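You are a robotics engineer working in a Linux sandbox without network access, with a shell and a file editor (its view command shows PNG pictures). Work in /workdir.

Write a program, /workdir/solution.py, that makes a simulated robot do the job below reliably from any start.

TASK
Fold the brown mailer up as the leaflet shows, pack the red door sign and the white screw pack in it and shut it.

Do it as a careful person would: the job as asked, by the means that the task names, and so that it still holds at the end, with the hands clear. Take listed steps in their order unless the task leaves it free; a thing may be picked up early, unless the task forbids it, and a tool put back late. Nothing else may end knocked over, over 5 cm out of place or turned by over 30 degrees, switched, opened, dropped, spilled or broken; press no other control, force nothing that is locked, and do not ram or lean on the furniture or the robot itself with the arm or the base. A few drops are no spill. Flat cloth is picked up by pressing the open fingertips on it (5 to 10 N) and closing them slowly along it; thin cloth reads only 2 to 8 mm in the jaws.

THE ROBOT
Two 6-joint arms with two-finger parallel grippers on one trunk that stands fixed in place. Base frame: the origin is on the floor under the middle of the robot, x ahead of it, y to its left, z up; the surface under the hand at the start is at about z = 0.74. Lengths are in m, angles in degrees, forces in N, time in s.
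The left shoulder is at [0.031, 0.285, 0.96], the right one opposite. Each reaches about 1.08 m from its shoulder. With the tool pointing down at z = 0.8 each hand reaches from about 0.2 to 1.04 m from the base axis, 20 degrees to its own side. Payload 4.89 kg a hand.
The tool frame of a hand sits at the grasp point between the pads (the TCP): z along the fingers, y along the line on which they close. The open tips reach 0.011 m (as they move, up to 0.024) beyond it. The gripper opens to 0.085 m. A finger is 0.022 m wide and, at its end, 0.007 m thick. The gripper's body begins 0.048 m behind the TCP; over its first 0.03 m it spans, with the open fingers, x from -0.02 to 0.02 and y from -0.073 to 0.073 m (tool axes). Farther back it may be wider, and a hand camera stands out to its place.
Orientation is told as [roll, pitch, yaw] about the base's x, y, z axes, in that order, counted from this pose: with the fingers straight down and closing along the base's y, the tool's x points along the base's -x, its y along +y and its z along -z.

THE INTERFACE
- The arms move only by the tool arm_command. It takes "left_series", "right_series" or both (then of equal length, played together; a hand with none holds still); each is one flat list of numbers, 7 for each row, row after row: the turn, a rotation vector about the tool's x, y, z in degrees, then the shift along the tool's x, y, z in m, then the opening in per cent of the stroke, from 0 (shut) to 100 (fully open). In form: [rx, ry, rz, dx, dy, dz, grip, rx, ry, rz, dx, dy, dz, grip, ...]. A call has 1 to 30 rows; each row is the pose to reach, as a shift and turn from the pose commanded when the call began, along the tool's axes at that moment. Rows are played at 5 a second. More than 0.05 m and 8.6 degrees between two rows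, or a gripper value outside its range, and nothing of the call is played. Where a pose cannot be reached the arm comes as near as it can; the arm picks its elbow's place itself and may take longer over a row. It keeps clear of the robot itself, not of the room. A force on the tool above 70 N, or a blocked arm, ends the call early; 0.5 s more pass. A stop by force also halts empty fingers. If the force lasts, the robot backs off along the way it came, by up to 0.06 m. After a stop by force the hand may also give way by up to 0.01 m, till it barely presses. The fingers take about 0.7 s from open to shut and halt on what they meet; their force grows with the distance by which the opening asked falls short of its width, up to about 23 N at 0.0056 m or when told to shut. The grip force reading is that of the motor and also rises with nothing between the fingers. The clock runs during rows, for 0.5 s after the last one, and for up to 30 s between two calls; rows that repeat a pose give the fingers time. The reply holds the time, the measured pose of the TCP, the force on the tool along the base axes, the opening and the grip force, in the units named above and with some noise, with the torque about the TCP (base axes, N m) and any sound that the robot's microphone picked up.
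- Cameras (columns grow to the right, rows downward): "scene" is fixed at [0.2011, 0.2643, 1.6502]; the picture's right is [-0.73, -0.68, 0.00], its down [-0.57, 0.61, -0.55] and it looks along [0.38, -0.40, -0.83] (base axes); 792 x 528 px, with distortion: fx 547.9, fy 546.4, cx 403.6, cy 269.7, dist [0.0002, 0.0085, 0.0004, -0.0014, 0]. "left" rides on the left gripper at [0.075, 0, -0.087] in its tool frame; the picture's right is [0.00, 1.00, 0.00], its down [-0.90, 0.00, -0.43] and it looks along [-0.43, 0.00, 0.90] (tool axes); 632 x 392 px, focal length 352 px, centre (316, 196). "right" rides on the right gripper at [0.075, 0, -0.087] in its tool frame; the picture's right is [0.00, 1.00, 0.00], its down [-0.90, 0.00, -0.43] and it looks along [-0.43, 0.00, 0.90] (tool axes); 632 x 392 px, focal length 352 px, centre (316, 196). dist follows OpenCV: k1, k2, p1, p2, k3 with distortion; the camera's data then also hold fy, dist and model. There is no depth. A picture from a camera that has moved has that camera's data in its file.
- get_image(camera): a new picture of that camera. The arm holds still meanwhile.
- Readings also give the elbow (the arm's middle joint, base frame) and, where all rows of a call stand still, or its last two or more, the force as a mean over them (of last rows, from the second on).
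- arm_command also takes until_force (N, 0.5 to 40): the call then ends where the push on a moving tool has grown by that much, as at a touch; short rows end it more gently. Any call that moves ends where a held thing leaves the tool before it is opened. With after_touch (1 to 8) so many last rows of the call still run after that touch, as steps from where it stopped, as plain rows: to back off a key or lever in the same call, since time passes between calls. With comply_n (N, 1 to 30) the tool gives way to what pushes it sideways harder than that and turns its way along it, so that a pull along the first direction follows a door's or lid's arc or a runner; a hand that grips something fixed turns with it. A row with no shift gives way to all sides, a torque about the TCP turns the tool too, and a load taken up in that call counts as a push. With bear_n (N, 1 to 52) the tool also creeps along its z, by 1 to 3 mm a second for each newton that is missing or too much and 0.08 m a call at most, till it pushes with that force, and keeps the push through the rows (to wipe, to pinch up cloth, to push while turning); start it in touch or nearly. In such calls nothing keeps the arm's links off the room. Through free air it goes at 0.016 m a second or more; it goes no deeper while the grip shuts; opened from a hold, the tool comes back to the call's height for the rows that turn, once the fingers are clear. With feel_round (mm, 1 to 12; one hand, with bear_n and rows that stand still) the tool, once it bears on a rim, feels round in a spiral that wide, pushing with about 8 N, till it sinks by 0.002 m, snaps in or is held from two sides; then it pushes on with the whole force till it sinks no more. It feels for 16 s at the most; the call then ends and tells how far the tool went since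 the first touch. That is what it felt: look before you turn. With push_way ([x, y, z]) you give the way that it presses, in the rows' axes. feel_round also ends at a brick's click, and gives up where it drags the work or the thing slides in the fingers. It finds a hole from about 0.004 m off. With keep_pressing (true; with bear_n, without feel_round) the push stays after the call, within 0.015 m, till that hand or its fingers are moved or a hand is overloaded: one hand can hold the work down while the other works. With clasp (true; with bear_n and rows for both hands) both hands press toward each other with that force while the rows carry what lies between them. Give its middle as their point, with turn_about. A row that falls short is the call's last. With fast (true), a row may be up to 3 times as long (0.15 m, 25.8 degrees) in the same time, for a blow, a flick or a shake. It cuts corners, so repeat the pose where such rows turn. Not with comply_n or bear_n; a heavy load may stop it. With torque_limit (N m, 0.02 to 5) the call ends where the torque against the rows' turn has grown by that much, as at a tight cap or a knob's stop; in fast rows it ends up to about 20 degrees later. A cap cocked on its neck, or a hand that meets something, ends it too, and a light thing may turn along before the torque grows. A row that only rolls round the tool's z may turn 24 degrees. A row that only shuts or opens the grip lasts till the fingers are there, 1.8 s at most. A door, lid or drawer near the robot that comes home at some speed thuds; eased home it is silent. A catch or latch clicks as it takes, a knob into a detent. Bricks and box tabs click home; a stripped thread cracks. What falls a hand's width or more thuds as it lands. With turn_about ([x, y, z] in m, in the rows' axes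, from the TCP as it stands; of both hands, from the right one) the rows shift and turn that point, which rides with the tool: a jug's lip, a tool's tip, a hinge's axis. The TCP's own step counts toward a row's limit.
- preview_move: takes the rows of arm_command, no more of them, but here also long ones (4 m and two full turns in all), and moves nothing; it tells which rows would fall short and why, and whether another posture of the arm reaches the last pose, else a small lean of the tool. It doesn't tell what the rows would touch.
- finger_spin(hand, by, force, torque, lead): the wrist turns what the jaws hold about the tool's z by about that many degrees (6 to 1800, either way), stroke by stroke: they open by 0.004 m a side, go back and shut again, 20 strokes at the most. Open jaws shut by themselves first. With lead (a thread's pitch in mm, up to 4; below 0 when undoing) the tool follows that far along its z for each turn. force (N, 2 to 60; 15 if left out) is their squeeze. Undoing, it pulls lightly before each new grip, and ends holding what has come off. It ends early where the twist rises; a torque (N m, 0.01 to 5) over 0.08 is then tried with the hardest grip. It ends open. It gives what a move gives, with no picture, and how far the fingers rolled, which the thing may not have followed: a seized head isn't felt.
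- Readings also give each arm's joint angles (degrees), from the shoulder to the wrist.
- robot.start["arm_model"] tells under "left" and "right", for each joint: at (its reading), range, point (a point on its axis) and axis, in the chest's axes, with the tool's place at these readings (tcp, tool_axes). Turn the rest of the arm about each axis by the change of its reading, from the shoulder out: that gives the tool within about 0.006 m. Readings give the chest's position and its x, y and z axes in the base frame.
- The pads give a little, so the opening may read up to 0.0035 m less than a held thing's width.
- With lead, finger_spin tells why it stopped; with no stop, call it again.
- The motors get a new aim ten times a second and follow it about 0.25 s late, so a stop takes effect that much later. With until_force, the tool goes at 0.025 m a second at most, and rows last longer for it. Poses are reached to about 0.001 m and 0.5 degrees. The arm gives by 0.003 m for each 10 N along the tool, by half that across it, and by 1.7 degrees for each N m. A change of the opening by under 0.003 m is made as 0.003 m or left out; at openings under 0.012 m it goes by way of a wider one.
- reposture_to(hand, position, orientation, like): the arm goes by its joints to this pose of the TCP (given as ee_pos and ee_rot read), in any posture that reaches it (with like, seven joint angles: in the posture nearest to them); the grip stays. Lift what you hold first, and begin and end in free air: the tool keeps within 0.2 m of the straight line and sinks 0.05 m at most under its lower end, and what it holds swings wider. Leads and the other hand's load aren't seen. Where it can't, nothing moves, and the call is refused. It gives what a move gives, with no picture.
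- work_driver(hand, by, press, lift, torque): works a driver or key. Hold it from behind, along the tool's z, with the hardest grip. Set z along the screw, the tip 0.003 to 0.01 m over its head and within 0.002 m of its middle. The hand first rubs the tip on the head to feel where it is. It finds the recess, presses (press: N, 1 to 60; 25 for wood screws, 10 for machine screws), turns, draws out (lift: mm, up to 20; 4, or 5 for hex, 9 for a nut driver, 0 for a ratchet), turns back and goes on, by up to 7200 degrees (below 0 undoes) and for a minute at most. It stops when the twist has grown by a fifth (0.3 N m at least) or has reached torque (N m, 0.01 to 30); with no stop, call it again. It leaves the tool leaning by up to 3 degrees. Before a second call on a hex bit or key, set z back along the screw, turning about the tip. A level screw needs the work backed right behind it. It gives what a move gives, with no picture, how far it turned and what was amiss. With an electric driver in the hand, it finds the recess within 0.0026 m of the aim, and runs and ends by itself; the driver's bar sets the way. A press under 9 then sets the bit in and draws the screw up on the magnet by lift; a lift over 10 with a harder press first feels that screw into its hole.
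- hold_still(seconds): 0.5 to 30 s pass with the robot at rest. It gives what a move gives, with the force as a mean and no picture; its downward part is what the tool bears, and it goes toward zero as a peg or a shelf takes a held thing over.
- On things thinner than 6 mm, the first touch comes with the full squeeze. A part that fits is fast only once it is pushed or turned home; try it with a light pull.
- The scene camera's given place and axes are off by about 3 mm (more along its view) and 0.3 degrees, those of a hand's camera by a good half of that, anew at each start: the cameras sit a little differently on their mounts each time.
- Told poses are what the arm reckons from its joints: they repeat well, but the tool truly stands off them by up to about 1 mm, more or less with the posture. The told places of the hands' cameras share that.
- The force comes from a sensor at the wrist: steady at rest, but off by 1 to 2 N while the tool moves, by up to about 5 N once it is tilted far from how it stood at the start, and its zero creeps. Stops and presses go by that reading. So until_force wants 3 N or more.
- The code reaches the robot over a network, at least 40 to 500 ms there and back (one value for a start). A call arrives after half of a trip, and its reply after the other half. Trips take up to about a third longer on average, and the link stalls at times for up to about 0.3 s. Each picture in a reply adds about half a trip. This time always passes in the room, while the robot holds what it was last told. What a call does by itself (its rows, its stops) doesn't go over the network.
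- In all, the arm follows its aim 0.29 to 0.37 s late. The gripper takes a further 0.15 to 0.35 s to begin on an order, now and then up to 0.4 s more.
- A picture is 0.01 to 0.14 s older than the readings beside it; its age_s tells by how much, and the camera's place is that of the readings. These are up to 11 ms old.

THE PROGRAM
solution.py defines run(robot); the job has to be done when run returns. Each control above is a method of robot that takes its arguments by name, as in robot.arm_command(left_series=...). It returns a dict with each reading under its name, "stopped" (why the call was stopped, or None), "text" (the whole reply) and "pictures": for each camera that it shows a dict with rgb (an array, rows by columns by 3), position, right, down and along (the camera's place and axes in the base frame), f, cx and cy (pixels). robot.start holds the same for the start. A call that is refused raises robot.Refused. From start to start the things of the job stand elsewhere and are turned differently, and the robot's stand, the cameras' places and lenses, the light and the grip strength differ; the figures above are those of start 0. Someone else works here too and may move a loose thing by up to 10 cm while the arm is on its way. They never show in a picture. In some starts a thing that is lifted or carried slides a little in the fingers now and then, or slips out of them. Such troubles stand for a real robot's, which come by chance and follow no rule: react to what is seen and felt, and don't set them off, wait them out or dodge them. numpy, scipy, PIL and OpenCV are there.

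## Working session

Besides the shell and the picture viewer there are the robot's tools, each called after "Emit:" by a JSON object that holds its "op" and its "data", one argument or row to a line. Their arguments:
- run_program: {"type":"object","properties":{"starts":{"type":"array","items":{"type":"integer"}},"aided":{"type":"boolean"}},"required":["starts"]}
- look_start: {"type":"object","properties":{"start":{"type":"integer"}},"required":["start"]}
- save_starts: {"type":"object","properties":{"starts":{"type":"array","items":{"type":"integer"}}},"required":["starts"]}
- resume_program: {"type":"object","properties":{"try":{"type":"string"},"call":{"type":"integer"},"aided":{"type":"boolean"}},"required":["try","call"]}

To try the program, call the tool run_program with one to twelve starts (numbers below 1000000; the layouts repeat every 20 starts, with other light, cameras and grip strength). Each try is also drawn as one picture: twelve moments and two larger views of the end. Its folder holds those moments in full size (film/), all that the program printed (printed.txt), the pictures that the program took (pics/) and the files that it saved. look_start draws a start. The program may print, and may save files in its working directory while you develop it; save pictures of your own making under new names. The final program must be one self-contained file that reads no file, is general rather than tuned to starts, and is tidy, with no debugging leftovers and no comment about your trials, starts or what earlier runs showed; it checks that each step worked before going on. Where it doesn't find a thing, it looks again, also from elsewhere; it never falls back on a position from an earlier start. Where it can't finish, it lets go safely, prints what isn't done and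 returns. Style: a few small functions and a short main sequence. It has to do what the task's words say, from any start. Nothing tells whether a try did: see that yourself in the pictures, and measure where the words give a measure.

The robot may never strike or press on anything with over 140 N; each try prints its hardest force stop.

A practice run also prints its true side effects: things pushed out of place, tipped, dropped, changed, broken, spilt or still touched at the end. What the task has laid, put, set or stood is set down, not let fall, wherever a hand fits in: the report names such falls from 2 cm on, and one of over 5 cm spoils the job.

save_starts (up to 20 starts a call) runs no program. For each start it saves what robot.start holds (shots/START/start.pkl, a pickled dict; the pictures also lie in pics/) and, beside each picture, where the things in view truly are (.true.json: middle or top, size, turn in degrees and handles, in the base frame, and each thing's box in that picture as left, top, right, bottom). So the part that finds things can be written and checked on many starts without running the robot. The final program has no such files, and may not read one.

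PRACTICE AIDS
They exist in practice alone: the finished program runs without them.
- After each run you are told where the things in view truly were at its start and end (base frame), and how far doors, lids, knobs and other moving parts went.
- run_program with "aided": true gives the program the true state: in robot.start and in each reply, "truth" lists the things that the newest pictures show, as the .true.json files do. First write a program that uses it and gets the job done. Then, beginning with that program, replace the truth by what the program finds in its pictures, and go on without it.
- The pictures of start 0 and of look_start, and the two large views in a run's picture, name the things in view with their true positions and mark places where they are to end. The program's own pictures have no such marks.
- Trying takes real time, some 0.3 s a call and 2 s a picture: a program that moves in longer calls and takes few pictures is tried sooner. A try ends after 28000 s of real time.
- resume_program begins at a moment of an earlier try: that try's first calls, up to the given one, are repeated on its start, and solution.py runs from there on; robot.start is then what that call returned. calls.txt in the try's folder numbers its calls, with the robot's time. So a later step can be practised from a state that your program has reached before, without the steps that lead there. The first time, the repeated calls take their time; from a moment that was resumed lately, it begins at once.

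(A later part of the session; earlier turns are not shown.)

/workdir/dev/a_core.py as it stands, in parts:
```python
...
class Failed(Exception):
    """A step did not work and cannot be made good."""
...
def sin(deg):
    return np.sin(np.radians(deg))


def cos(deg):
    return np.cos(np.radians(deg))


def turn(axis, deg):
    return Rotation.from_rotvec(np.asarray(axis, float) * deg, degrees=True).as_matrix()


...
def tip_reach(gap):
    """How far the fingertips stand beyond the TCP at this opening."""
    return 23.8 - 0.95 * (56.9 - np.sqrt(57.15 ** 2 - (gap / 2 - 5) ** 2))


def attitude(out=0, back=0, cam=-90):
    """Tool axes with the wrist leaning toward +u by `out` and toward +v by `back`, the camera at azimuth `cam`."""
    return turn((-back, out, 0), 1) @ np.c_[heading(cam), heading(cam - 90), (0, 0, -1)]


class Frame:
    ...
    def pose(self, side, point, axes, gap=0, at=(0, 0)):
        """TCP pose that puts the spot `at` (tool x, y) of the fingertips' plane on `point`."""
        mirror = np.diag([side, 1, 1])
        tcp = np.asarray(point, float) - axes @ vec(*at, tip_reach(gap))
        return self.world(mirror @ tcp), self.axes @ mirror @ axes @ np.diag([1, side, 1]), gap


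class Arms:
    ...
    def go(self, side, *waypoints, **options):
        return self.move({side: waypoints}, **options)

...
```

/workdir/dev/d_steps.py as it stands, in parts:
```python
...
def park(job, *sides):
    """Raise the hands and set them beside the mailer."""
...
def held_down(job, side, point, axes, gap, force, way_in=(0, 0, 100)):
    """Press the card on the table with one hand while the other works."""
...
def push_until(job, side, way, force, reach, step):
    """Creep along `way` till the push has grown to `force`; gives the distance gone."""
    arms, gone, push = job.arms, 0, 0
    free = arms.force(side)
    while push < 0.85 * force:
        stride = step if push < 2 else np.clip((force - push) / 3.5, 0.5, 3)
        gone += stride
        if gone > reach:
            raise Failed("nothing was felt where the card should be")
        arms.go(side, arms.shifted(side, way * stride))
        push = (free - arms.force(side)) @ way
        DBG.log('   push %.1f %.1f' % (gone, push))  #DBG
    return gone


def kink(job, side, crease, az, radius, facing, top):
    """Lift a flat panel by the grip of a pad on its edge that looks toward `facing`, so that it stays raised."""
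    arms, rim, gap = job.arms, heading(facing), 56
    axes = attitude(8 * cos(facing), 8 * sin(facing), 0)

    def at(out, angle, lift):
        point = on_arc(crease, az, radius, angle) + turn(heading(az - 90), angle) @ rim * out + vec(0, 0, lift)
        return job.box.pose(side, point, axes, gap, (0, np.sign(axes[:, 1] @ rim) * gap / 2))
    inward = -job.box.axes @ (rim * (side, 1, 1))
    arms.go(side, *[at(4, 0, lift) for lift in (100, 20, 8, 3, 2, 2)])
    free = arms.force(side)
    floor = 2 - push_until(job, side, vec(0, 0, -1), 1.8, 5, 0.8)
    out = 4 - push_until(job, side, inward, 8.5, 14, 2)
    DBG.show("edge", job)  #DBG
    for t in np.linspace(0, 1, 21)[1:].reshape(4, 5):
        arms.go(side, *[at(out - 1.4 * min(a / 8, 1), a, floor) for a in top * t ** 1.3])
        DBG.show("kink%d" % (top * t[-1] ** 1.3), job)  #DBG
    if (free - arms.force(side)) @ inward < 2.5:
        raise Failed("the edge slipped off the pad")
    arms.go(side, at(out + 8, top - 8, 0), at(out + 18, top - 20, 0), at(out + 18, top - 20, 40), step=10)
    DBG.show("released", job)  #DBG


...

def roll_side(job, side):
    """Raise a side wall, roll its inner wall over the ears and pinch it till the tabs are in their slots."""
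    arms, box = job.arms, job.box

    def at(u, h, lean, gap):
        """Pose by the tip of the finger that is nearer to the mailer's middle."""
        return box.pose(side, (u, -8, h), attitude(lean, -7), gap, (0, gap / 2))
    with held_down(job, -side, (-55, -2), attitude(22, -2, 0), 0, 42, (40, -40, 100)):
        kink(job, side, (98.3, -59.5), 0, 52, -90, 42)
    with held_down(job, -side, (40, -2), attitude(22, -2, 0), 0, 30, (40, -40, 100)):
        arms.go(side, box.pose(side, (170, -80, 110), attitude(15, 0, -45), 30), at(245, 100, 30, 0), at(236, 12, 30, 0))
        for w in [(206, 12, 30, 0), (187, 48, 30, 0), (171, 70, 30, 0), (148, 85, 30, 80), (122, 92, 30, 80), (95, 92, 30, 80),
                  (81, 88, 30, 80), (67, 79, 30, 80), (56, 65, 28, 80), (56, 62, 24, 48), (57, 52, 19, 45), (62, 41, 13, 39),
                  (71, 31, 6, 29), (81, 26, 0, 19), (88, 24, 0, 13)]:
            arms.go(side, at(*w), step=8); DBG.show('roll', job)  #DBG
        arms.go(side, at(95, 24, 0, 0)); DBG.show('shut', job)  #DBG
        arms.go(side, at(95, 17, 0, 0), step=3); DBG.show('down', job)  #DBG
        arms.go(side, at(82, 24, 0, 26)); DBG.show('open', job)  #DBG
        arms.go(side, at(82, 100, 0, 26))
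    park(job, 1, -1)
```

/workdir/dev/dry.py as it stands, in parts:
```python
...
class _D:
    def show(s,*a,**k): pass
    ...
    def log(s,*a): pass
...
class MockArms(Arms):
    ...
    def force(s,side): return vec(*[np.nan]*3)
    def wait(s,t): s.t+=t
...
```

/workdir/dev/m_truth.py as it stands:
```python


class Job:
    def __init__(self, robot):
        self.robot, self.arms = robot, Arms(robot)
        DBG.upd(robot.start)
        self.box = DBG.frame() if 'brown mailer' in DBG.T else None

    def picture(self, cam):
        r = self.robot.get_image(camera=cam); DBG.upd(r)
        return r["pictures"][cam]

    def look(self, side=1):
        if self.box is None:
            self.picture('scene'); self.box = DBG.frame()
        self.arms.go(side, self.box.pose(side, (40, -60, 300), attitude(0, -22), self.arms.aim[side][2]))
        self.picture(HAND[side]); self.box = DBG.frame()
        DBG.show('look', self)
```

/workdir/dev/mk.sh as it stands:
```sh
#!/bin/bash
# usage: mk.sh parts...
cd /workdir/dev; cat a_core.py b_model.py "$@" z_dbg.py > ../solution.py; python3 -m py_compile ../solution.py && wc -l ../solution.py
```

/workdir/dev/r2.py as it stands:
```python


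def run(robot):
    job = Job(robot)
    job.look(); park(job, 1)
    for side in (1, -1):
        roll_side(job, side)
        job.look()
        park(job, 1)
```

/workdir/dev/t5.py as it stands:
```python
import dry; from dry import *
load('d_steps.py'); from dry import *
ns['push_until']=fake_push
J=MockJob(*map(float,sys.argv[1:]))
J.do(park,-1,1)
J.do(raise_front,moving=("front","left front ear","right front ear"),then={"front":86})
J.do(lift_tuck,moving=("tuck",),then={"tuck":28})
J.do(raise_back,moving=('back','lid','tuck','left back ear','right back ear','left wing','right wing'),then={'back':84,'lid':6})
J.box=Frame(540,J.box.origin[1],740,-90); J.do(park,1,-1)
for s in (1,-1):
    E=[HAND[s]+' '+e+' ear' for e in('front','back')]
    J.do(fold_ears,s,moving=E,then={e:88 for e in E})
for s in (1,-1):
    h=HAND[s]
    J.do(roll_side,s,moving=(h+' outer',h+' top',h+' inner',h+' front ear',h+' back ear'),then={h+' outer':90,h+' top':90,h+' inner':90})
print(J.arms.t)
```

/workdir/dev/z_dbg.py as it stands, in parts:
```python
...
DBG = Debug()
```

```bash
cd /workdir/dev; python3 - <<'E'
s=open('d_steps.py').read()
old=s[s.index("def roll_side("):]
new='''def roll_side(job, side):
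    """Raise a side wall, roll its inner wall over the ears and press it down till the tabs are in their slots."""
    arms, box = job.arms, job.box

    def tip(u, h, lean, gap, tilt=7):
        """Pose by the lowest corner of the finger that is nearer to the mailer's middle."""
        return box.pose(side, (u, tilt - 15, h), turn((0, 1, 0), lean) @ attitude(0, -tilt), gap, (11, gap / 2))

    def palm(h, lean, gap):
        """Pose by the lowest edge of the palm, which presses on the wall's ridge."""
        axes = turn((0, 1, 0), lean) @ attitude(0, -38)
        return box.pose(side, (95, -30 + 0.3 * max(64 - h, 0), h) + axes[:, 2] * (49 + tip_reach(gap)), axes, gap, (17, 0))
    with held_down(job, -side, (40, -2), attitude(22, -2, 0), 0, 30, (40, -40, 100)):
        kink(job, side, (161, 0), 0, 59, 0, 75)
        arms.go(side, tip(235, 90, 30, 0), tip(226, 9, 30, 0))
        arms.go(side, tip(200, 11, 30, 0), tip(181, 29, 30, 0), tip(168, 49, 30, 0), tip(149, 66, 30, 0), tip(129, 77, 30, 80),
                tip(107, 84, 30, 80, 15), tip(84, 83, 30, 80, 25), tip(66, 77, 30, 80, 33), tip(58, 67, 28, 80, 38), step=8)
        DBG.show('roll', job)  #DBG
        for w in [(58, 65, 26, 47, 38), (56, 52, 22, 48, 38), (54, 40, 19, 49, 38)]:
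            arms.go(side, tip(*w), step=8); DBG.show('roll', job)  #DBG
        for h in range(78, 40, -3):
            arms.go(side, palm(h, 19, 49), step=4); DBG.show('palm%d' % h, job)  #DBG
            if arms.force(side)[2] > 38: break
        for lean, gap in ((15, 40), (11, 32), (7, 24), (4, 17), (2, 13), (0, 0)):
            arms.go(side, palm(h, lean, gap), step=4); DBG.show('close', job)  #DBG
        arms.go(side, palm(70, 0, 26)); DBG.show('open', job)  #DBG
        arms.go(side, palm(150, 0, 26))
    park(job, 1, -1)
'''
s=s.replace(old,new)
s=s.replace("axes = attitude(8 * cos(facing), 8 * sin(facing), 0)","axes = attitude(8 * cos(facing), 8 * sin(facing), 0 if facing else -90)")
s=s.replace("inward, 8.5, 14, 2)","inward, 10, 14, 2)")
s=s.replace('''    if (free - arms.force(side)) @ inward < 2.5:
        raise Failed("the edge slipped off the pad")
''','''        if t[0] < 0.1 and (free - arms.force(side)) @ inward < 2.5:
            raise Failed("the edge slipped off the pad")
''')
s=s.replace("        DBG.log('   push %.1f %.1f' % (gone, push))  #DBG\n","")
open('d_steps.py','w').write(s)
E
python3 t5.py 2>&1 | tail -22; ./mk.sh d_steps.py m_truth.py r2.py
```

```text
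      [47 s]
park 1 -1
      [1 s]
fold_ears 1
   sweep:77<fold_ear:139 r:right wing/backbox 5@12/17
   sweep:80<fold_ear:139 r:right wing/backbox 5@2/8
      [44 s]
fold_ears -1
   sweep:77<fold_ear:139 l:left wing/backbox 5@12/17
   sweep:80<fold_ear:139 l:left wing/backbox 5@2/8
      [44 s]
roll_side 1
   held_down:28<__enter__:141 l:lid/link 4@13/16
   held_down:30<__enter__:141 l:lid/link 4@0/5
   held_down:35<__exit__:148 l:lid/link 4@2/8
      [68 s]
roll_side -1
   held_down:28<__enter__:141 r:lid/link 4@13/16
   held_down:30<__enter__:141 r:lid/link 4@0/5
   held_down:35<__exit__:148 r:lid/link 4@2/8
      [68 s]
360.5999999999999
439 ../solution.py
```

Emit:
{"op": "resume_program", "data": {
  "try": "023_start3",
  "call": 101,
  "aided": true
}}

```text
start 3: the program ran to its end; ended at 415 s after 90 calls; force stops 0; side effects: none; picture: runs/033_start3/film.png
truly, at the start (base frame, m): brown mailer middle [0.486, -0.084, 0.741], turned -88.0 degrees; red door sign middle [0.502, 0.289, 0.748], turned 66.0 degrees; brown mailer inside top [0.49, -0.084, 0.743], turned -88.0 degrees; white screw pack middle [0.503, -0.363, 0.748], turned -127.0 degrees; brown mailer right inner wall middle [0.491, -0.278, 0.741], turned to 0.0 degrees (shut 90.0, open 0.0); brown mailer right wall top middle [0.491, -0.245, 0.741], turned to 0.0 degrees (shut 90.0, open 0.0); brown mailer left lid wing middle [0.66, 0.029, 0.741], turned to 0.0 degrees (shut 90.0, open 0.0); brown mailer right outer wall middle [0.49, -0.212, 0.741], turned to -0.0 degrees (shut 90.0, open 0.0); brown mailer right back ear middle [0.577, -0.203, 0.741], turned to 0.0 degrees (shut 90.0, open 0.0); brown mailer left back ear middle [0.57, 0.039, 0.741],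 turned to 0.0 degrees (shut 90.0, open 0.0); brown mailer left inner wall middle [0.481, 0.109, 0.741], turned to 0.0 degrees (shut 90.0, open 0.0); brown mailer right front ear middle [0.402, -0.208, 0.741], turned to -0.0 degrees (shut 90.0, open 0.0); brown mailer right lid wing middle [0.666, -0.188, 0.741], turned to 0.0 degrees (shut 90.0, open 0.0); brown mailer left wall top middle [0.482, 0.076, 0.741], turned to 0.0 degrees (shut 90.0, open 0.0); brown mailer left outer wall middle [0.483, 0.044, 0.741], turned to -0.0 degrees (shut 90.0, open 0.0); orange t-shirt middle [0.647, -0.69, 0.775], its own corners (two of the hem, then the upper outer ends) [[0.567, -0.685, 0.742], [0.642, -0.667, 0.741], [0.664, -0.788, 0.741], [0.587, -0.617, 0.743]], the middle of its top edge [0.739, -0.742, 0.742], 17% lying open
truly, at the end (base frame, m): brown mailer middle [0.541, -0.088, 0.741], turned -91.0 degrees; red door sign middle [0.502, 0.289, 0.748], turned 66.0 degrees; brown mailer inside top [0.545, -0.088, 0.743], turned -91.0 degrees; white screw pack middle [0.503, -0.363, 0.748], turned -127.0 degrees; brown mailer left lid wing middle [0.61, 0.02, 0.858], turned to 0.1 degrees (shut 90.0, open 0.0); brown mailer left wall top middle [0.542, 0.048, 0.791], turned to 27.3 degrees (shut 90.0, open 0.0); brown mailer right lid wing middle [0.608, -0.197, 0.858], turned to 0.1 degrees (shut 90.0, open 0.0); brown mailer right wall top middle [0.539, -0.224, 0.791], turned to 30.5 degrees (shut 90.0, open 0.0); brown mailer left inner wall middle [0.542, 0.022, 0.806], turned to 78.1 degrees (shut 90.0, open 0.0); brown mailer right inner wall middle [0.539, -0.198, 0.806], turned to 73.2 degrees (shut 90.0, open 0.0); brown mailer left outer wall middle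 [0.542, 0.029, 0.765], turned to 51.6 degrees (shut 90.0, open 0.0); brown mailer right outer wall middle [0.539, -0.205, 0.765], turned to 50.8 degrees (shut 90.0, open 0.0); brown mailer left front ear middle [0.505, 0.009, 0.773], turned to 87.7 degrees (shut 90.0, open 0.0); brown mailer right front ear middle [0.503, -0.184, 0.773], turned to 87.0 degrees (shut 90.0, open 0.0); brown mailer left back ear middle [0.58, 0.008, 0.773], turned to 86.4 degrees (shut 90.0, open 0.0); brown mailer right back ear middle [0.577, -0.185, 0.773], turned to 86.5 degrees (shut 90.0, open 0.0)
truly, parts that move: brown mailer right inner wall turns from 90 (shut) to 0 (open) degrees: 0 at the start, 0 to 124 on the way, 73.2 at the end; brown mailer right wall top turns from 90 (shut) to 0 (open) degrees: 0 at the start, -1.1 to 60.5 on the way, 30.5 at the end; brown mailer left lid wing turns from 90 (shut) to 0 (open) degrees: 0 at the start, 0 to 0.1 on the way, 0.1 at the end; brown mailer right outer wall turns from 90 (shut) to 0 (open) degrees: -0 at the start, -0.1 to 90.9 on the way, 50.8 at the end; brown mailer right back ear turns from 90 (shut) to 0 (open) degrees: 0 at the start, 0 to 92.1 on the way, 86.5 at the end; brown mailer left back ear turns from 90 (shut) to 0 (open) degrees: 0 at the start, 0 to 91.7 on the way, 86.4 at the end; brown mailer left inner wall turns from 90 (shut) to 0 (open) degrees: 0 at the start, 0 to 132.6 on the way, 78.1 at the end; brown mailer right front ear turns from 90 (shut) to 0 (open) degrees: -0 at the start, -0 to 93.8 on the way, 87 at the end
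```

```bash
cd /workdir/runs; cat > /workdir/dev/lg.sh <<'E'
#!/bin/bash
# compact log of the newest run (or $1)
d=${1:-$(ls -d /workdir/runs/* | tail -1)}; [ -d "$d" ] || d=$(ls -d /workdir/runs/$1*|head -1)
sed -E 's/ t[0-9]+//; s/\.0([],] ?)/\1/g' $d/log.txt | cut -c1-220; tail -2 $d/printed.txt
E
chmod +x /workdir/dev/lg.sh; /workdir/dev/lg.sh | sed -E '/^(roll|kink|palm|close)/s/ [LR]\[[^]]*\] F\[[^]]*\] g0.0//' | head -70
```

```text
look L[-259.7,-40.3,199.4] F[-0,0.2,-0.5] g0.0 R[40.6,-59.6,300] F[0.7,2.2,0.6] g84.8 | d[0,0] 0.0 front=82 lbe=86 lfe=88 lt=-1 lid=9 rbe=87 rfe=87 tuck=27
hold L[-30.7,-2,6.8] F[-2.6,-6.4,26.9] g0.0 R[260,-40.4,199.4] F[0.8,0.6,0.9] g84.8 | d[0.2,-0.3] -0.2 back=76
edge L[-30.7,-1.6,6.8] F[-2.4,-5.4,26.8] g0.0 R[192.5,-0.7,4.3] F[9.5,0.7,3.4] g57.2 | d[0.2,-0.1] -0.3 ri=1 rt=-1
kink12 R[190.8,-0.5,15.7] F[12.2,-0.1,2.1] g57.7 | d[0.2,-0.1] -0.3 ri=6 rt=5
kink30 R[184.4,-0.4,33.3] F[12,0.4,4.4] g57.7 | d[-0,0] -0.4 ri=15 rt=14
kink51 R[170.9,-0.5,49.8] F[8.8,0.2,7.3] g57.2 | d[-0.2,0] -0.4 ri=39 rt=12
kink75 R[148.7,-0.3,59.6] F[3.6,1.6,5.3] g56.4 | d[-0.2,0] -0.4 ri=69 rt=9
released L[-30.8,-1.4,6.8] F[-2.8,-5,26.2] g0.0 R[176.8,0.5,104.4] F[0.7,0.7,1.1] g55.9 | d[0.1,0.1] -0.4 ri=32
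roll R[96,31.1,54.6] F[0.3,1.9,2.2] g80.9 | d[0.2,0.2] -0.3 rbe=92 rfe=94 ri=75 ro=91 rt=14
roll R[81.8,32,60.3] F[0.9,4,0.3] g47.3 | d[0.2,0.2] -0.3 rbe=89 rfe=90 ri=86 ro=90 rt=9
roll R[80.2,31.2,49.1] F[0.7,3.3,2.5] g47.3 | d[0.2,0.2] -0.3 rbe=91 rfe=91 ri=100 ro=90 rt=11
roll R[79.1,31.7,38.8] F[0.6,2.9,1.4] g50.4 | d[0.2,0.2] -0.3 rbe=90 rfe=90 ri=111 rt=10
palm78 R[79.6,26.6,36.3] F[-1.7,5,2] g50.4 | d[0.2,0.2] -0.3 rbe=89 ri=115 ro=88 rt=9
palm75 R[79.8,26.3,33.1] F[-1.1,2.1,1.3] g50.4 | d[0.2,0.2] -0.3 ri=118 ro=89
palm72 R[79.8,26.1,29.9] F[0.3,3.4,1.6] g50.4 | d[0.2,0.3] -0.5 ri=121 ro=90
palm69 R[79.8,26.6,26.7] F[-0.4,3.7,1.7] g50.4 | d[0.2,0.3] -0.5 ri=123
palm66 R[79.8,26.1,24.4] F[-1.1,3.5,1.8] g50.4 | d[0.2,0.3] -0.5 rbe=90
palm63 R[80.2,26.2,23.1] F[-0.3,-0,7.7] g50.4 | d[0.2,0.3] -0.5 rt=10
palm60 R[80.2,26.2,22.6] F[-0.8,0.2,12.4] g50.4 | d[0.2,0.3] -0.5 
palm57 R[80.1,26.2,22.3] F[-1.6,-3.8,20.6] g50.4 | d[0.2,0.3] -0.5 rt=11
palm54 R[80.1,26.2,21.9] F[-0.1,-5.5,28.6] g50.4 | d[0.2,0.9] -0.4 
palm51 R[80.2,26.1,21.7] F[-0.4,-9.1,35] g50.4 | d[0.2,0.9] -0.4 rt=12
palm48 R[80.3,26,21.2] F[-0.9,-8,43.3] g50.4 | d[0.2,0.9] -0.4 
close R[81.5,26.4,18.6] F[-5.5,-7.3,40.7] g42.1 | d[0.2,0.9] -0.4 back=77 ri=118 rt=25
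   ! ['stopped in row 1 (right hand): the held thing left the tool; the commanded pose is now the measured one']
close R[84.9,28.3,16.2] F[-3.2,-2.3,40.5] g34.3 | d[1,2] -0.5 back=78 ri=113 rt=39
close R[87.2,28.6,14.9] F[-6.2,-3.7,36.3] g28.9 | d[1.2,2] -0.5 back=79 rt=45
close R[89.8,29.4,13.9] F[-3.1,0.8,32.4] g23.1 | d[1.2,2] -0.5 back=80 ri=114 rt=51
close R[92.8,29.8,13.1] F[-4,2.3,28.4] g16.9 | d[1.2,2] -0.5 back=81 rt=57
close R[96.6,30.2,12.7] F[4.9,7.5,28.4] g9.1 | d[1.2,1.8] -0.3 back=82 ri=119 ro=90 rt=60
open L[-30.1,0.7,6.8] F[-4,0.1,27.6] g0.0 R[94.3,27.2,22.4] F[-0.7,3.1,-0.4] g26.0 | d[1.2,1.8] -0.3 ri=117 ro=90 rt=49
look L[-260.6,-42,199.2] F[-0.1,0.4,-0.9] g0.0 R[40.1,-61.5,298.7] F[0.9,1.9,0.3] g26.0 | d[0,0] 0.0 ri=73 rt=31
hold L[-260.8,-42.4,199.6] F[-0.1,0.3,-1] g0.0 R[29.5,-2.2,6.4] F[0.9,-5.6,28.6] g0.0 | d[0.2,0.1] 0.0 back=80 rbe=87 rfe=87 ro=51
edge L[-191.9,-0.7,5.1] F[-11,1.2,1.1] g58.0 R[29.5,-1.9,6.4] F[1.2,-5.1,28.4] g0.0 | d[0.1,0.7] 0.2 
kink12 L[-189.8,-0.4,16.3] F[-12,-0.1,1.4] g58.0 | d[0.6,0.7] 0.2 li=6 lt=5
kink30 L[-183.9,-0.2,33.3] F[-11.2,0,2.7] g58.0 | d[0.6,0.7] 0.2 li=15 lt=14
kink51 L[-170.7,-0.5,49] F[-8.9,0.3,5.7] g58.0 | d[0.6,0.7] 0.2 li=38 lt=12
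kink75 L[-149.6,-0.2,60.4] F[-4.8,0.4,8.4] g57.7 | d[0.8,0.7] 0.2 li=69 lt=6
released L[-175.7,-0.8,103.7] F[-0,0.1,-0.9] g56.4 R[30,-1.3,6.2] F[2.5,-4.4,28.4] g0.0 | d[0.5,1] 0.4 li=32
roll L[-96,30.2,53.3] F[0.2,-1.4,1.5] g80.3 | d[0.6,1] 0.4 lbe=92 lfe=92 li=78 lo=91 lt=14
roll L[-82.1,30.6,59.6] F[0.9,-0.1,-1.2] g47.6 | d[0.6,1] 0.4 lbe=89 lfe=89 li=89 lo=87 lt=9
roll L[-80.1,31,48.4] F[1.4,-0.7,0.7] g47.6 | d[0.6,1] 0.4 lbe=90 lfe=90 li=102 lo=90 lt=11
roll L[-79,31.6,37.1] F[2,-1,-0.2] g47.6 | d[0.6,1] 0.4 li=116 lt=10
palm78 L[-79.6,25.8,34.6] F[2.4,1.4,0.2] g47.6 | d[0.6,1] 0.4 lbe=89 lfe=89 li=120 lo=87 lt=9
palm75 L[-80.1,25.8,32] F[1.8,-0.8,-0.2] g47.6 | d[0.6,1] 0.4 li=122 lo=88
palm72 L[-79.9,25.6,28.5] F[1.6,-0.9,-0.2] g47.6 | d[0.6,1] 0.4 li=125
palm69 L[-79.5,26.2,25.7] F[3.2,-1,-0.6] g47.6 | d[0.6,1] 0.4 li=126 lo=89
palm66 L[-79.7,25.8,23.6] F[2.1,-0.8,2.2] g47.6 | d[0.6,1] 0.4 li=127 lt=8
palm63 L[-79.7,25.7,23.1] F[3.2,-2.1,7.8] g47.6 | d[0.6,1] 0.4 
palm60 L[-79.5,25.5,22.7] F[2,-5.8,14.6] g47.6 | d[0.6,1] 0.4 
palm57 L[-79.5,25.4,22.4] F[2,-6.4,22] g47.6 | d[0.6,1] 0.4 
palm54 L[-79.5,25.4,22.1] F[1.1,-9.3,27.2] g47.6 | d[0.6,1.2] 0.2 lbe=89 li=128
palm51 L[-79.9,25.6,22] F[2.1,-12.2,34] g47.6 | d[0.6,1.2] 0.2 
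palm48 L[-79.9,25.6,21.6] F[1.4,-16.2,41.5] g47.6 | d[0.6,1.2] 0.2 
close L[-81.5,26.4,20] F[5,-14.1,38.6] g40.8 | d[0.6,1.2] 0.2 lfe=90 li=133 lo=90 lt=10
close L[-84.1,27.1,17.5] F[7.1,-13.2,37.4] g33.3 | d[0.6,1.2] 0.2 back=81 li=128 lt=24
close L[-87.2,27.6,15.5] F[6.8,-12,33.8] g26.0 | d[0.6,1.8] 0.2 li=122 lt=39
close L[-89.9,28.1,14.6] F[9.8,-11.8,32] g19.2 | d[0.4,1.8] 0.0 li=122 lt=46
close L[-91.3,28.6,14.1] F[10.9,-10.5,27.4] g16.4 | d[0.4,2] -0.2 li=121 lt=50
close L[-94.6,29.2,13.5] F[0.6,-11.3,36.3] g9.1 | d[0.6,2] -0.3 back=82 lt=58
open L[-94.7,27.4,22.2] F[2.4,-0.4,-3] g26.5 R[29.6,-0.8,6.4] F[0.4,-1.4,27.6] g0.0 | d[0.6,2] -0.3 li=119 lt=49
look L[-259.7,-43.6,198.8] F[-0,0.7,-1.2] g26.0 R[40.4,-63.7,299.5] F[1,2.2,0.2] g0.0 | d[0,0] 0.0 lbe=86 lfe=88 li=78 lo=52 lt=27
```

```bash
cd /workdir/dev; python3 - <<'E'
s=open('d_steps.py').read()
old=s[s.index("        for h in range(78, 40, -3):"):s.index("        arms.go(side, palm(70, 0, 26))")]
new='''        arms.go(side, palm(78, 19, 49), palm(62, 19, 49), step=4); DBG.show('palm', job)  #DBG
        for h, lean, gap in ((60, 15, 40), (58, 11, 32), (56, 7, 24), (54, 4, 17), (52, 1, 12)):
            arms.go(side, palm(h, lean, gap), step=4); DBG.show('close', job)  #DBG
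        for h in range(50, 30, -2):
            arms.go(side, palm(h, 1, 12), step=4); DBG.show('palm%d' % h, job)  #DBG
            if np.linalg.norm(arms.force(side)) > 54: break
        arms.wait(3); DBG.show('wait', job)  #DBG
        arms.go(side, palm(h, 0, 0), step=4); DBG.show('shut', job)  #DBG
        job.picture('scene'); job.picture('left'); job.picture('right')
'''
s=s.replace(old,new)
open('d_steps.py','w').write(s)
open('r2.py','w').write('''

def run(robot):
    job = Job(robot)
    job.look(); park(job, 1)
    for side in (1,):
        roll_side(job, side)
        job.look()
        park(job, 1)
''')
E
./mk.sh d_steps.py m_truth.py r2.py
```

```text
443 ../solution.py
```

Emit:
{"op": "resume_program", "data": {
  "try": "023_start3",
  "call": 101,
  "aided": true
}}

```text
start 3: the program ran to its end; ended at 344 s after 48 calls; force stops 0; side effects: none; picture: runs/034_start3/film.png
truly, at the start (base frame, m): brown mailer middle [0.486, -0.084, 0.741], turned -88.0 degrees; red door sign middle [0.502, 0.289, 0.748], turned 66.0 degrees; brown mailer inside top [0.49, -0.084, 0.743], turned -88.0 degrees; white screw pack middle [0.503, -0.363, 0.748], turned -127.0 degrees; brown mailer right inner wall middle [0.491, -0.278, 0.741], turned to 0.0 degrees (shut 90.0, open 0.0); brown mailer right wall top middle [0.491, -0.245, 0.741], turned to 0.0 degrees (shut 90.0, open 0.0); brown mailer left lid wing middle [0.66, 0.029, 0.741], turned to 0.0 degrees (shut 90.0, open 0.0); brown mailer right outer wall middle [0.49, -0.212, 0.741], turned to -0.0 degrees (shut 90.0, open 0.0); brown mailer right back ear middle [0.577, -0.203, 0.741], turned to 0.0 degrees (shut 90.0, open 0.0); brown mailer left back ear middle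 [0.57, 0.039, 0.741], turned to 0.0 degrees (shut 90.0, open 0.0); brown mailer left inner wall middle [0.481, 0.109, 0.741], turned to 0.0 degrees (shut 90.0, open 0.0); brown mailer right front ear middle [0.402, -0.208, 0.741], turned to -0.0 degrees (shut 90.0, open 0.0); brown mailer right lid wing middle [0.666, -0.188, 0.741], turned to 0.0 degrees (shut 90.0, open 0.0); brown mailer left wall top middle [0.482, 0.076, 0.741], turned to 0.0 degrees (shut 90.0, open 0.0); brown mailer left outer wall middle [0.483, 0.044, 0.741], turned to -0.0 degrees (shut 90.0, open 0.0); orange t-shirt middle [0.647, -0.69, 0.775], its own corners (two of the hem, then the upper outer ends) [[0.567, -0.685, 0.742], [0.642, -0.667, 0.741], [0.664, -0.788, 0.741], [0.587, -0.617, 0.743]], the middle of its top edge [0.739, -0.742, 0.742], 17% lying open
truly, at the end (base frame, m): brown mailer middle [0.543, -0.085, 0.741], turned -91.0 degrees; red door sign middle [0.502, 0.289, 0.748], turned 66.0 degrees; brown mailer inside top [0.547, -0.085, 0.743], turned -91.0 degrees; white screw pack middle [0.503, -0.363, 0.748], turned -127.0 degrees; brown mailer right lid wing middle [0.596, -0.195, 0.859], turned to 0.1 degrees (shut 90.0, open 0.0); brown mailer left lid wing middle [0.601, 0.022, 0.859], turned to 0.1 degrees (shut 90.0, open 0.0); brown mailer right wall top middle [0.54, -0.18, 0.801], turned to 80.1 degrees (shut 90.0, open 0.0); brown mailer left inner wall middle [0.547, 0.108, 0.742], turned to 0.9 degrees (shut 90.0, open 0.0); brown mailer left wall top middle [0.547, 0.076, 0.742], turned to -1.0 degrees (shut 90.0, open 0.0); brown mailer left front ear middle [0.511, 0.012, 0.771], turned to 87.6 degrees (shut 90.0, open 0.0); brown mailer right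 front ear middle [0.506, -0.179, 0.771], turned to 89.5 degrees (shut 90.0, open 0.0); brown mailer right outer wall middle [0.54, -0.183, 0.771], turned to 89.6 degrees (shut 90.0, open 0.0); brown mailer right inner wall middle [0.54, -0.176, 0.773], turned to 99.1 degrees (shut 90.0, open 0.0); brown mailer left outer wall middle [0.546, 0.043, 0.742], turned to 0.1 degrees (shut 90.0, open 0.0); brown mailer left back ear middle [0.579, 0.011, 0.771], turned to 86.3 degrees (shut 90.0, open 0.0); brown mailer tuck flap middle [0.578, -0.086, 0.936], turned to 27.1 degrees (shut 90.0, open 0.0)
truly, parts that move: brown mailer right inner wall turns from 90 (shut) to 0 (open) degrees: 0 at the start, 0 to 123.5 on the way, 99.1 at the end; brown mailer right wall top turns from 90 (shut) to 0 (open) degrees: 0 at the start, -1.1 to 80.2 on the way, 80.1 at the end; brown mailer left lid wing turns from 90 (shut) to 0 (open) degrees: 0 at the start, 0 to 0.1 on the way, 0.1 at the end; brown mailer right outer wall turns from 90 (shut) to 0 (open) degrees: -0 at the start, -0.1 to 90.9 on the way, 89.6 at the end; brown mailer right back ear turns from 90 (shut) to 0 (open) degrees: 0 at the start, 0 to 92.1 on the way, 89.5 at the end; brown mailer left back ear turns from 90 (shut) to 0 (open) degrees: 0 at the start, 0 to 86.4 on the way, 86.3 at the end; brown mailer left inner wall turns from 90 (shut) to 0 (open) degrees: 0 at the start, 0 to 0.9 on the way, 0.9 at the end; brown mailer right front ear turns from 90 (shut) to 0 (open) degrees: -0 at the start, -0 to 93.8 on the way, 89.5 at the end
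```

```bash
/workdir/dev/lg.sh | sed -E '/^(roll|kink|palm|close)/s/ [LR]\[[^]]*\] F\[[^]]*\] g0.0//' | tail -n +12; ls /workdir/runs/034*/pics
```

```text
roll R[79.1,31.7,38.8] F[0.6,2.9,1.4] g50.4 | d[0.2,0.2] -0.3 rbe=90 rfe=90 ri=111 rt=10
palm R[79.5,26.5,23] F[-2.6,2.4,11.2] g50.4 | d[0.2,0.2] -0.3 ri=124
close R[80.7,27,20.3] F[-5.5,1.7,13.1] g42.9 | d[0.2,0.3] -0.5 back=77 ri=120 ro=90 rt=22
close R[83.2,27.2,18.3] F[-6.7,-1,19.1] g37.2 | d[0.2,0.3] -0.5 back=77 ri=116 rt=32
close R[85.1,27.7,16.8] F[-8.8,-3.3,19.8] g32.0 | d[0.2,0.8] -0.3 back=78 ri=115 rt=40
close R[87.9,27.8,15] F[-9.8,-4.1,19.6] g26.5 | d[0.4,1] -0.5 back=79 rt=46
close R[90.1,28.2,13.9] F[-10.1,-4.4,21.7] g22.1 | d[0.6,1] -0.5 ri=116 rt=50
palm50 R[92.3,29.2,13.2] F[-6.6,-3.8,26.7] g17.9 | d[0.6,1] -0.5 back=81 ri=115 rt=55
palm48 R[93,29.4,12.9] F[-1.3,-4.3,33.9] g15.1 | d[0.6,1] -0.5 back=81 ri=117 rt=57
palm46 R[93.4,29.5,12.8] F[-2.3,-3.1,37.9] g14.3 | d[0.8,1] -0.4 rt=57
palm44 R[93.5,29.7,12.6] F[-0.6,-3.4,37.2] g14.3 | d[0.8,1] -0.4 ri=115 rt=60
palm42 R[93.7,29.8,12.4] F[0.6,-3.8,42.6] g14.8 | d[0.8,1.2] -0.2 back=82 ri=111 rt=63
palm40 R[93.7,29.9,11.8] F[2.1,-6.5,45.3] g14.8 | d[0.8,1.2] -0.2 ri=107 rt=68
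palm38 R[93.4,29.9,11.1] F[-0.1,-8.1,54.2] g14.8 | d[0.8,1.2] -0.2 ri=103 rt=71
wait L[-29.9,-0.2,6.8] F[2.9,3.1,20.5] g0.0 R[93.4,30.6,11.1] F[1.7,-12.7,58.6] g14.8 | d[0.8,1.2] -0.2 back=83 front=83
shut L[-30,-0.2,6.8] F[0.6,0.4,24.4] g0.0 R[95.9,30.7,10.5] F[2,-3.3,48.2] g9.6 | d[0.8,1.2] 0.2 ri=107 rt=73
   ! ['heard: click, click']
open L[-30,-0.3,6.7] F[0.5,-1.4,25] g0.0 R[94.2,27.8,22.4] F[0.6,2.7,-0.1] g26.5 | d[0.8,1.2] 0.2 back=87 front=88 ri=99 rt=80
look L[-258,-50.7,201] F[0.2,0.5,-0.7] g0.0 R[42.3,-62.3,299.6] F[1,1.6,0.2] g26.5 | d[0,0] 0.0 lid=8
136_right.json
136_right.png
177_scene.json
177_scene.png
178_left.json
178_left.png
179_right.json
179_right.png
185_right.json
185_right.png
```

```bash
cd /workdir/dev; grep -c . /workdir/runs/034_start3/calls.txt; tail -12 /workdir/runs/034_start3/calls.txt; python3 - <<'E'
s=open('d_steps.py').read()
s=s.replace("        job.picture('scene'); job.picture('left'); job.picture('right')\n","        arms.wait(2); DBG.show('wait', job)  #DBG\n")
s=s.replace("        arms.wait(3); DBG.show('wait', job)  #DBG\n","")
open('d_steps.py','w').write(s)
open('r2.py','w').write('''

def run(robot):
    job = Job(robot)
    job.look(); park(job, 1)
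    for side in (-1,):
        roll_side(job, side)
        job.look()
        park(job, 1)
''')
E
./mk.sh d_steps.py m_truth.py r2.py
```

```text
149
138 326.8 s hold_still
139 328.7 s arm_command
140 328.9 s get_image
141 329.2 s get_image
142 329.5 s get_image
143 331.3 s arm_command
144 332.5 s arm_command
145 334.9 s arm_command
146 338.3 s arm_command
147 340.6 s arm_command
148 340.8 s get_image
149 343.4 s arm_command
442 ../solution.py
```

View /workdir/runs/034_start3/pics/185_right.png

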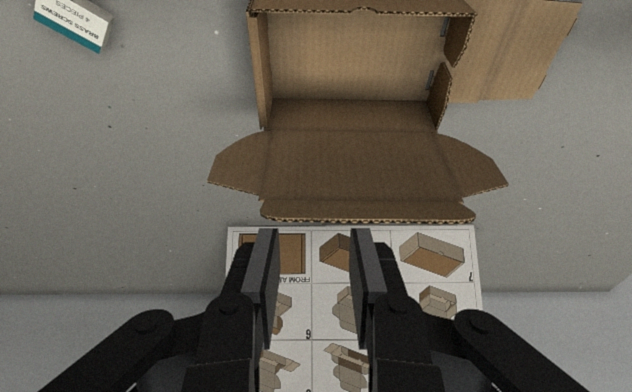

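Emit:
{"op": "resume_program", "data": {
  "try": "034_start3",
  "call": 149,
  "aided": true
}}

```text
start 3: the program ran to its end; ended at 426 s after 46 calls; force stops 0; side effects: none; picture: runs/035_start3/film.png
truly, at the start (base frame, m): brown mailer middle [0.486, -0.084, 0.741], turned -88.0 degrees; red door sign middle [0.502, 0.289, 0.748], turned 66.0 degrees; brown mailer inside top [0.49, -0.084, 0.743], turned -88.0 degrees; white screw pack middle [0.503, -0.363, 0.748], turned -127.0 degrees; brown mailer right inner wall middle [0.491, -0.278, 0.741], turned to 0.0 degrees (shut 90.0, open 0.0); brown mailer right wall top middle [0.491, -0.245, 0.741], turned to 0.0 degrees (shut 90.0, open 0.0); brown mailer left lid wing middle [0.66, 0.029, 0.741], turned to 0.0 degrees (shut 90.0, open 0.0); brown mailer right outer wall middle [0.49, -0.212, 0.741], turned to -0.0 degrees (shut 90.0, open 0.0); brown mailer right back ear middle [0.577, -0.203, 0.741], turned to 0.0 degrees (shut 90.0, open 0.0); brown mailer left back ear middle [0.57, 0.039, 0.741], turned to 0.0 degrees (shut 90.0, open 0.0); brown mailer left inner wall middle [0.481, 0.109, 0.741], turned to 0.0 degrees (shut 90.0, open 0.0); brown mailer right front ear middle [0.402, -0.208, 0.741], turned to -0.0 degrees (shut 90.0, open 0.0); brown mailer right lid wing middle [0.666, -0.188, 0.741], turned to 0.0 degrees (shut 90.0, open 0.0); brown mailer left wall top middle [0.482, 0.076, 0.741], turned to 0.0 degrees (shut 90.0, open 0.0); brown mailer left outer wall middle [0.483, 0.044, 0.741], turned to -0.0 degrees (shut 90.0, open 0.0); orange t-shirt middle [0.647, -0.69, 0.775], its own corners (two of the hem, then the upper outer ends) [[0.567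, -0.685, 0.742], [0.642, -0.667, 0.741], [0.664, -0.788, 0.741], [0.587, -0.617, 0.743]], the middle of its top edge [0.739, -0.742, 0.742], 17% lying open
truly, at the end (base frame, m): brown mailer middle [0.547, -0.087, 0.741], turned -91.0 degrees; red door sign middle [0.502, 0.289, 0.748], turned 66.0 degrees; brown mailer inside top [0.551, -0.087, 0.743], turned -91.0 degrees; white screw pack middle [0.503, -0.363, 0.748], turned -127.0 degrees; brown mailer right lid wing middle [0.601, -0.196, 0.859], turned to 0.1 degrees (shut 90.0, open 0.0); brown mailer left lid wing middle [0.604, 0.021, 0.859], turned to 0.1 degrees (shut 90.0, open 0.0); brown mailer left wall top middle [0.549, 0.048, 0.791], turned to 37.6 degrees (shut 90.0, open 0.0); brown mailer left inner wall middle [0.549, 0.02, 0.8], turned to 79.0 degrees (shut 90.0, open 0.0); brown mailer right wall top middle [0.546, -0.182, 0.801], turned to 80.0 degrees (shut 90.0, open 0.0); brown mailer left outer wall middle [0.549, 0.03, 0.765], turned to 51.7 degrees (shut 90.0, open 0.0); brown mailer left front ear middle [0.515, 0.01, 0.77], turned to 87.7 degrees (shut 90.0, open 0.0); brown mailer right front ear middle [0.512, -0.181, 0.77], turned to 89.5 degrees (shut 90.0, open 0.0); brown mailer right outer wall middle [0.546, -0.185, 0.771], turned to 89.6 degrees (shut 90.0, open 0.0); brown mailer right inner wall middle [0.546, -0.178, 0.773], turned to 99.2 degrees (shut 90.0, open 0.0); brown mailer left back ear middle [0.582, 0.009, 0.77], turned to 86.4 degrees (shut 90.0, open 0.0); brown mailer tuck flap middle [0.583, -0.087, 0.936], turned to 27.0 degrees (shut 90.0, open 0.0)
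truly, parts that move: brown mailer right inner wall turns from 90 (shut) to 0 (open) degrees: 0 at the start, 0 to 123.5 on the way, 99.2 at the end; brown mailer right wall top turns from 90 (shut) to 0 (open) degrees: 0 at the start, -1.1 to 80.2 on the way, 80 at the end; brown mailer left lid wing turns from 90 (shut) to 0 (open) degrees: 0 at the start, 0 to 0.1 on the way, 0.1 at the end; brown mailer right outer wall turns from 90 (shut) to 0 (open) degrees: -0 at the start, -0.1 to 90.9 on the way, 89.6 at the end; brown mailer right back ear turns from 90 (shut) to 0 (open) degrees: 0 at the start, 0 to 92.1 on the way, 89.5 at the end; brown mailer left back ear turns from 90 (shut) to 0 (open) degrees: 0 at the start, 0 to 90.1 on the way, 86.4 at the end; brown mailer left inner wall turns from 90 (shut) to 0 (open) degrees: 0 at the start, 0 to 140.9 on the way, 79 at the end; brown mailer right front ear turns from 90 (shut) to 0 (open) degrees: -0 at the start, -0 to 93.8 on the way, 89.5 at the end
```

```bash
/workdir/dev/lg.sh | sed -E '/^(roll|kink|palm|close)/s/ [LR]\[[^]]*\] F\[[^]]*\] g0.0//' | grep -v ^kink
```

```text
look L[-257.9,-50.8,201] F[0.4,0.2,-0.6] g0.0 R[39.5,-60.7,299] F[1.2,1.8,0.3] g26.5 | d[0,0] 0.0 front=88 lbe=86 lfe=88 lt=-1 lid=8 rfe=90 rt=80 tuck=27
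hold L[-258.1,-51.2,201.3] F[0.5,0.4,-1.2] g0.0 R[29.5,-2,6.2] F[1.2,-5.9,28.5] g0.0 | d[0.3,1] 0.7 back=88 lid=8 rbe=90 ri=99 ro=90
edge L[-191.6,-0.3,5.1] F[-10.3,0.8,1.8] g57.7 R[29.6,-1.7,6.2] F[1.2,-5.4,28.9] g0.0 | d[0.3,1.2] 0.8 
released L[-176.5,0,104.2] F[0.5,0,-1.2] g55.9 R[29.9,-1.5,6.2] F[1.4,-4.4,28.5] g0.0 | d[0.9,1.2] 0.8 li=32
roll L[-96.9,30.4,55.1] F[-0.1,-2.6,0.2] g80.3 | d[0.9,2] 0.6 lbe=90 lfe=90 li=75 lo=90 lt=14
roll L[-81.7,31.3,60.7] F[0.5,-0.8,-0.9] g46.8 | d[0.8,2.2] 0.9 li=87 lo=89 lt=9
roll L[-80.6,31.1,49.6] F[0.7,-0.6,0.3] g46.8 | d[0.8,2.2] 0.9 li=100 lo=90 lt=11
roll L[-79.2,31.1,38.7] F[1.1,-1,-0.3] g49.9 | d[0.9,2.2] 0.8 li=113 lt=10
palm L[-79.4,25.6,24.7] F[2.5,-2.1,11.7] g50.4 | d[0.9,2.2] 0.8 lbe=89 lfe=89 li=124 lo=86 lt=9
close L[-80.2,25.7,21.6] F[8.9,-3.4,13.3] g42.9 | d[0.9,2.2] 0.8 li=134 lo=88 lt=5
close L[-84.1,26.5,18.9] F[6.8,-6.1,14.2] g33.3 | d[0.9,2.2] 0.8 front=88 lbe=90 lfe=90 li=141 lo=90 lt=9
   ! ['stopped in row 1 (left hand): the held thing left the tool; the commanded pose is now the measured one']
close L[-86.8,27.5,17.3] F[7.8,-9.5,18] g26.8 | d[0.3,2.2] 0.9 li=135 lt=23
close L[-89.5,27.9,16] F[7.8,-8.9,20.2] g21.3 | d[0.3,2.4] 0.7 back=88 li=131 lt=34
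close L[-92,28.4,15.3] F[9.6,-7.6,20.6] g16.1 | d[0.3,3] 0.7 li=126 lt=46
palm50 L[-92.2,28.7,15.2] F[8.2,-9.4,27.8] g15.6 | d[0.3,3] 0.7 li=125 lt=47
palm48 L[-92.3,28.9,15.1] F[6.8,-13.8,32.4] g15.1 | d[0.3,3] 0.7 li=124 lt=48
palm46 L[-92.3,29.1,14.9] F[6.2,-13.6,34.8] g14.8 | d[0.3,3] 0.7 li=124 lt=49
palm44 L[-92.4,29.3,14.8] F[5.7,-14,39] g14.8 | d[0.1,3] 0.6 li=122 lt=51
palm42 L[-92.2,29.6,14.2] F[2.5,-16,42.3] g14.8 | d[0.1,3] 0.6 li=112 lo=90 lt=62
palm40 L[-92.1,29.8,13.7] F[1.6,-16.6,45.9] g14.8 | d[0.1,3.2] 0.4 li=108 lt=66
palm38 L[-92,29.9,12.9] F[3.1,-18.5,50.4] g15.1 | d[0.1,3.2] 0.4 li=103 lt=71
palm36 L[-92.1,30.2,12.6] F[1.8,-18.9,53.9] g15.1 | d[0.1,3.2] 0.4 li=102 lt=72
shut L[-92.8,30.6,12.4] F[-0.5,-17.2,57.8] g14.0 R[29.4,0.2,6.3] F[-1.7,3.1,28.5] g0.0 | d[0.3,3.4] 0.0 li=104 lt=71
wait L[-93.1,31.6,12.2] F[-0.6,-15.6,57.9] g13.3 R[29.7,0.2,6.3] F[-1.4,3.3,27.8] g0.0 | d[0.5,3.4] -0.0 li=106
open L[-94.3,27.5,23] F[2.7,-0.7,-3.1] g26.0 R[29.7,0.2,6.3] F[-0.7,0.6,30.8] g0.0 | d[0.5,3.4] -0.0 li=112 lt=56
look L[-263.2,-43.8,197.7] F[0.4,0.4,-0.8] g26.0 R[38.1,-64.6,299.6] F[0.4,2.5,0.4] g0.0 | d[0,0] 0.0 lbe=86 lfe=88 li=79 lo=52 lt=38
```

```bash
cd /workdir/dev; python3 - <<'E'
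s=open('d_steps.py').read()
old=s[s.index("    def palm(h, lean, gap):"):s.index("    with held_down(job, -side, (40, -2)")]
new='''    def palm(h, lean, gap, u=95):
        """Pose by the lowest edge of the palm, which presses on the wall's ridge."""
        axes = turn((0, 1, 0), lean) @ attitude(0, -38)
        return box.pose(side, (u, -30 + 0.2 * max(64 - h, 0), h) + axes[:, 2] * (49 + tip_reach(gap)), axes, gap, (17, 0))
'''
s=s.replace(old,new)
old=s[s.index("        arms.go(side, palm(78, 19, 49), palm(62"):s.index("        arms.go(side, palm(70, 0, 26))")]
new='''        arms.go(side, palm(78, 19, 49), palm(70, 19, 49), step=4); DBG.show('palm', job)  #DBG
        for h, lean, gap in ((69, 11, 32), (67, 4, 17), (66, 0, 0), (66, 0, 0)):
            arms.go(side, palm(h, lean, gap), step=4); DBG.show('close', job)  #DBG
        arms.go(side, palm(62, 0, 0), step=4); DBG.show('close', job)  #DBG
        arms.go(side, palm(62, 0, 13, 98), step=4); DBG.show('loose', job)  #DBG
        for h in range(58, 30, -3):
            arms.go(side, palm(h, 0, 13, 98), step=4); DBG.show('palm%d' % h, job)  #DBG
            if np.linalg.norm(arms.force(side)) > 54 or 'click' in arms.reading['text']: break
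        arms.wait(2); DBG.show('wait', job)  #DBG
        arms.go(side, palm(h, 0, 0), step=4); DBG.show('shut', job)  #DBG
        arms.wait(2); DBG.show('wait', job)  #DBG
'''
s=s.replace(old,new)
open('d_steps.py','w').write(s)
E
./mk.sh d_steps.py m_truth.py r2.py
```

```text
445 ../solution.py
```

Emit:
{"op": "resume_program", "data": {
  "try": "034_start3",
  "call": 149,
  "aided": true
}}

```text
start 3: the program ran to its end; ended at 430 s after 49 calls; force stops 0; side effects: none; picture: runs/036_start3/film.png
truly, at the start (base frame, m): brown mailer middle [0.486, -0.084, 0.741], turned -88.0 degrees; red door sign middle [0.502, 0.289, 0.748], turned 66.0 degrees; brown mailer inside top [0.49, -0.084, 0.743], turned -88.0 degrees; white screw pack middle [0.503, -0.363, 0.748], turned -127.0 degrees; brown mailer right inner wall middle [0.491, -0.278, 0.741], turned to 0.0 degrees (shut 90.0, open 0.0); brown mailer right wall top middle [0.491, -0.245, 0.741], turned to 0.0 degrees (shut 90.0, open 0.0); brown mailer left lid wing middle [0.66, 0.029, 0.741], turned to 0.0 degrees (shut 90.0, open 0.0); brown mailer right outer wall middle [0.49, -0.212, 0.741], turned to -0.0 degrees (shut 90.0, open 0.0); brown mailer right back ear middle [0.577, -0.203, 0.741], turned to 0.0 degrees (shut 90.0, open 0.0); brown mailer left back ear middle [0.57, 0.039, 0.741], turned to 0.0 degrees (shut 90.0, open 0.0); brown mailer left inner wall middle [0.481, 0.109, 0.741], turned to 0.0 degrees (shut 90.0, open 0.0); brown mailer right front ear middle [0.402, -0.208, 0.741], turned to -0.0 degrees (shut 90.0, open 0.0); brown mailer right lid wing middle [0.666, -0.188, 0.741], turned to 0.0 degrees (shut 90.0, open 0.0); brown mailer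 left wall top middle [0.482, 0.076, 0.741], turned to 0.0 degrees (shut 90.0, open 0.0); brown mailer left outer wall middle [0.483, 0.044, 0.741], turned to -0.0 degrees (shut 90.0, open 0.0); orange t-shirt middle [0.647, -0.69, 0.775], its own corners (two of the hem, then the upper outer ends) [[0.567, -0.685, 0.742], [0.642, -0.667, 0.741], [0.664, -0.788, 0.741], [0.587, -0.617, 0.743]], the middle of its top edge [0.739, -0.742, 0.742], 17% lying open
truly, at the end (base frame, m): brown mailer middle [0.548, -0.087, 0.741], turned -90.0 degrees; red door sign middle [0.502, 0.289, 0.748], turned 66.0 degrees; brown mailer inside top [0.552, -0.087, 0.743], turned -90.0 degrees; white screw pack middle [0.503, -0.363, 0.748], turned -127.0 degrees; brown mailer left lid wing middle [0.601, 0.022, 0.859], turned to 0.1 degrees (shut 90.0, open 0.0); brown mailer right lid wing middle [0.602, -0.195, 0.859], turned to 0.1 degrees (shut 90.0, open 0.0); brown mailer right wall top middle [0.549, -0.182, 0.801], turned to 79.9 degrees (shut 90.0, open 0.0); brown mailer left wall top middle [0.548, 0.009, 0.8], turned to 91.1 degrees (shut 90.0, open 0.0); brown mailer left outer wall middle [0.548, 0.012, 0.771], turned to 89.5 degrees (shut 90.0, open 0.0); brown mailer right outer wall middle [0.549, -0.185, 0.771], turned to 89.6 degrees (shut 90.0, open 0.0); brown mailer left front ear middle [0.515, 0.008, 0.77], turned to 89.5 degrees (shut 90.0, open 0.0); brown mailer right inner wall middle [0.549, -0.178, 0.773], turned to 99.3 degrees (shut 90.0, open 0.0); brown mailer left inner wall middle [0.548, 0.005, 0.771], turned to 88.2 degrees (shut 90.0, open 0.0); brown mailer left back ear middle [0.581, 0.008, 0.77], turned to 89.5 degrees (shut 90.0,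 open 0.0); brown mailer tuck flap middle [0.58, -0.087, 0.936], turned to 27.0 degrees (shut 90.0, open 0.0); brown mailer lid middle [0.602, -0.087, 0.858], turned to 7.4 degrees (shut 90.0, open 0.0)
truly, parts that move: brown mailer right inner wall turns from 90 (shut) to 0 (open) degrees: 0 at the start, 0 to 99.3 on the way, 99.3 at the end; brown mailer right wall top turns from 90 (shut) to 0 (open) degrees: 0 at the start, 0 to 80.1 on the way, 79.9 at the end; brown mailer left lid wing turns from 90 (shut) to 0 (open) degrees: 0 at the start, 0 to 0.1 on the way, 0.1 at the end; brown mailer right outer wall turns from 90 (shut) to 0 (open) degrees: -0 at the start, -0 to 89.6 on the way, 89.6 at the end; brown mailer right back ear turns from 90 (shut) to 0 (open) degrees: 0 at the start, 0 to 0 on the way, 0 at the end; brown mailer left back ear turns from 90 (shut) to 0 (open) degrees: 0 at the start, 0 to 90.1 on the way, 89.5 at the end; brown mailer left inner wall turns from 90 (shut) to 0 (open) degrees: 0 at the start, 0 to 136.2 on the way, 88.2 at the end; brown mailer right front ear turns from 90 (shut) to 0 (open) degrees: -0 at the start, -0 to -0 on the way, -0 at the end
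```

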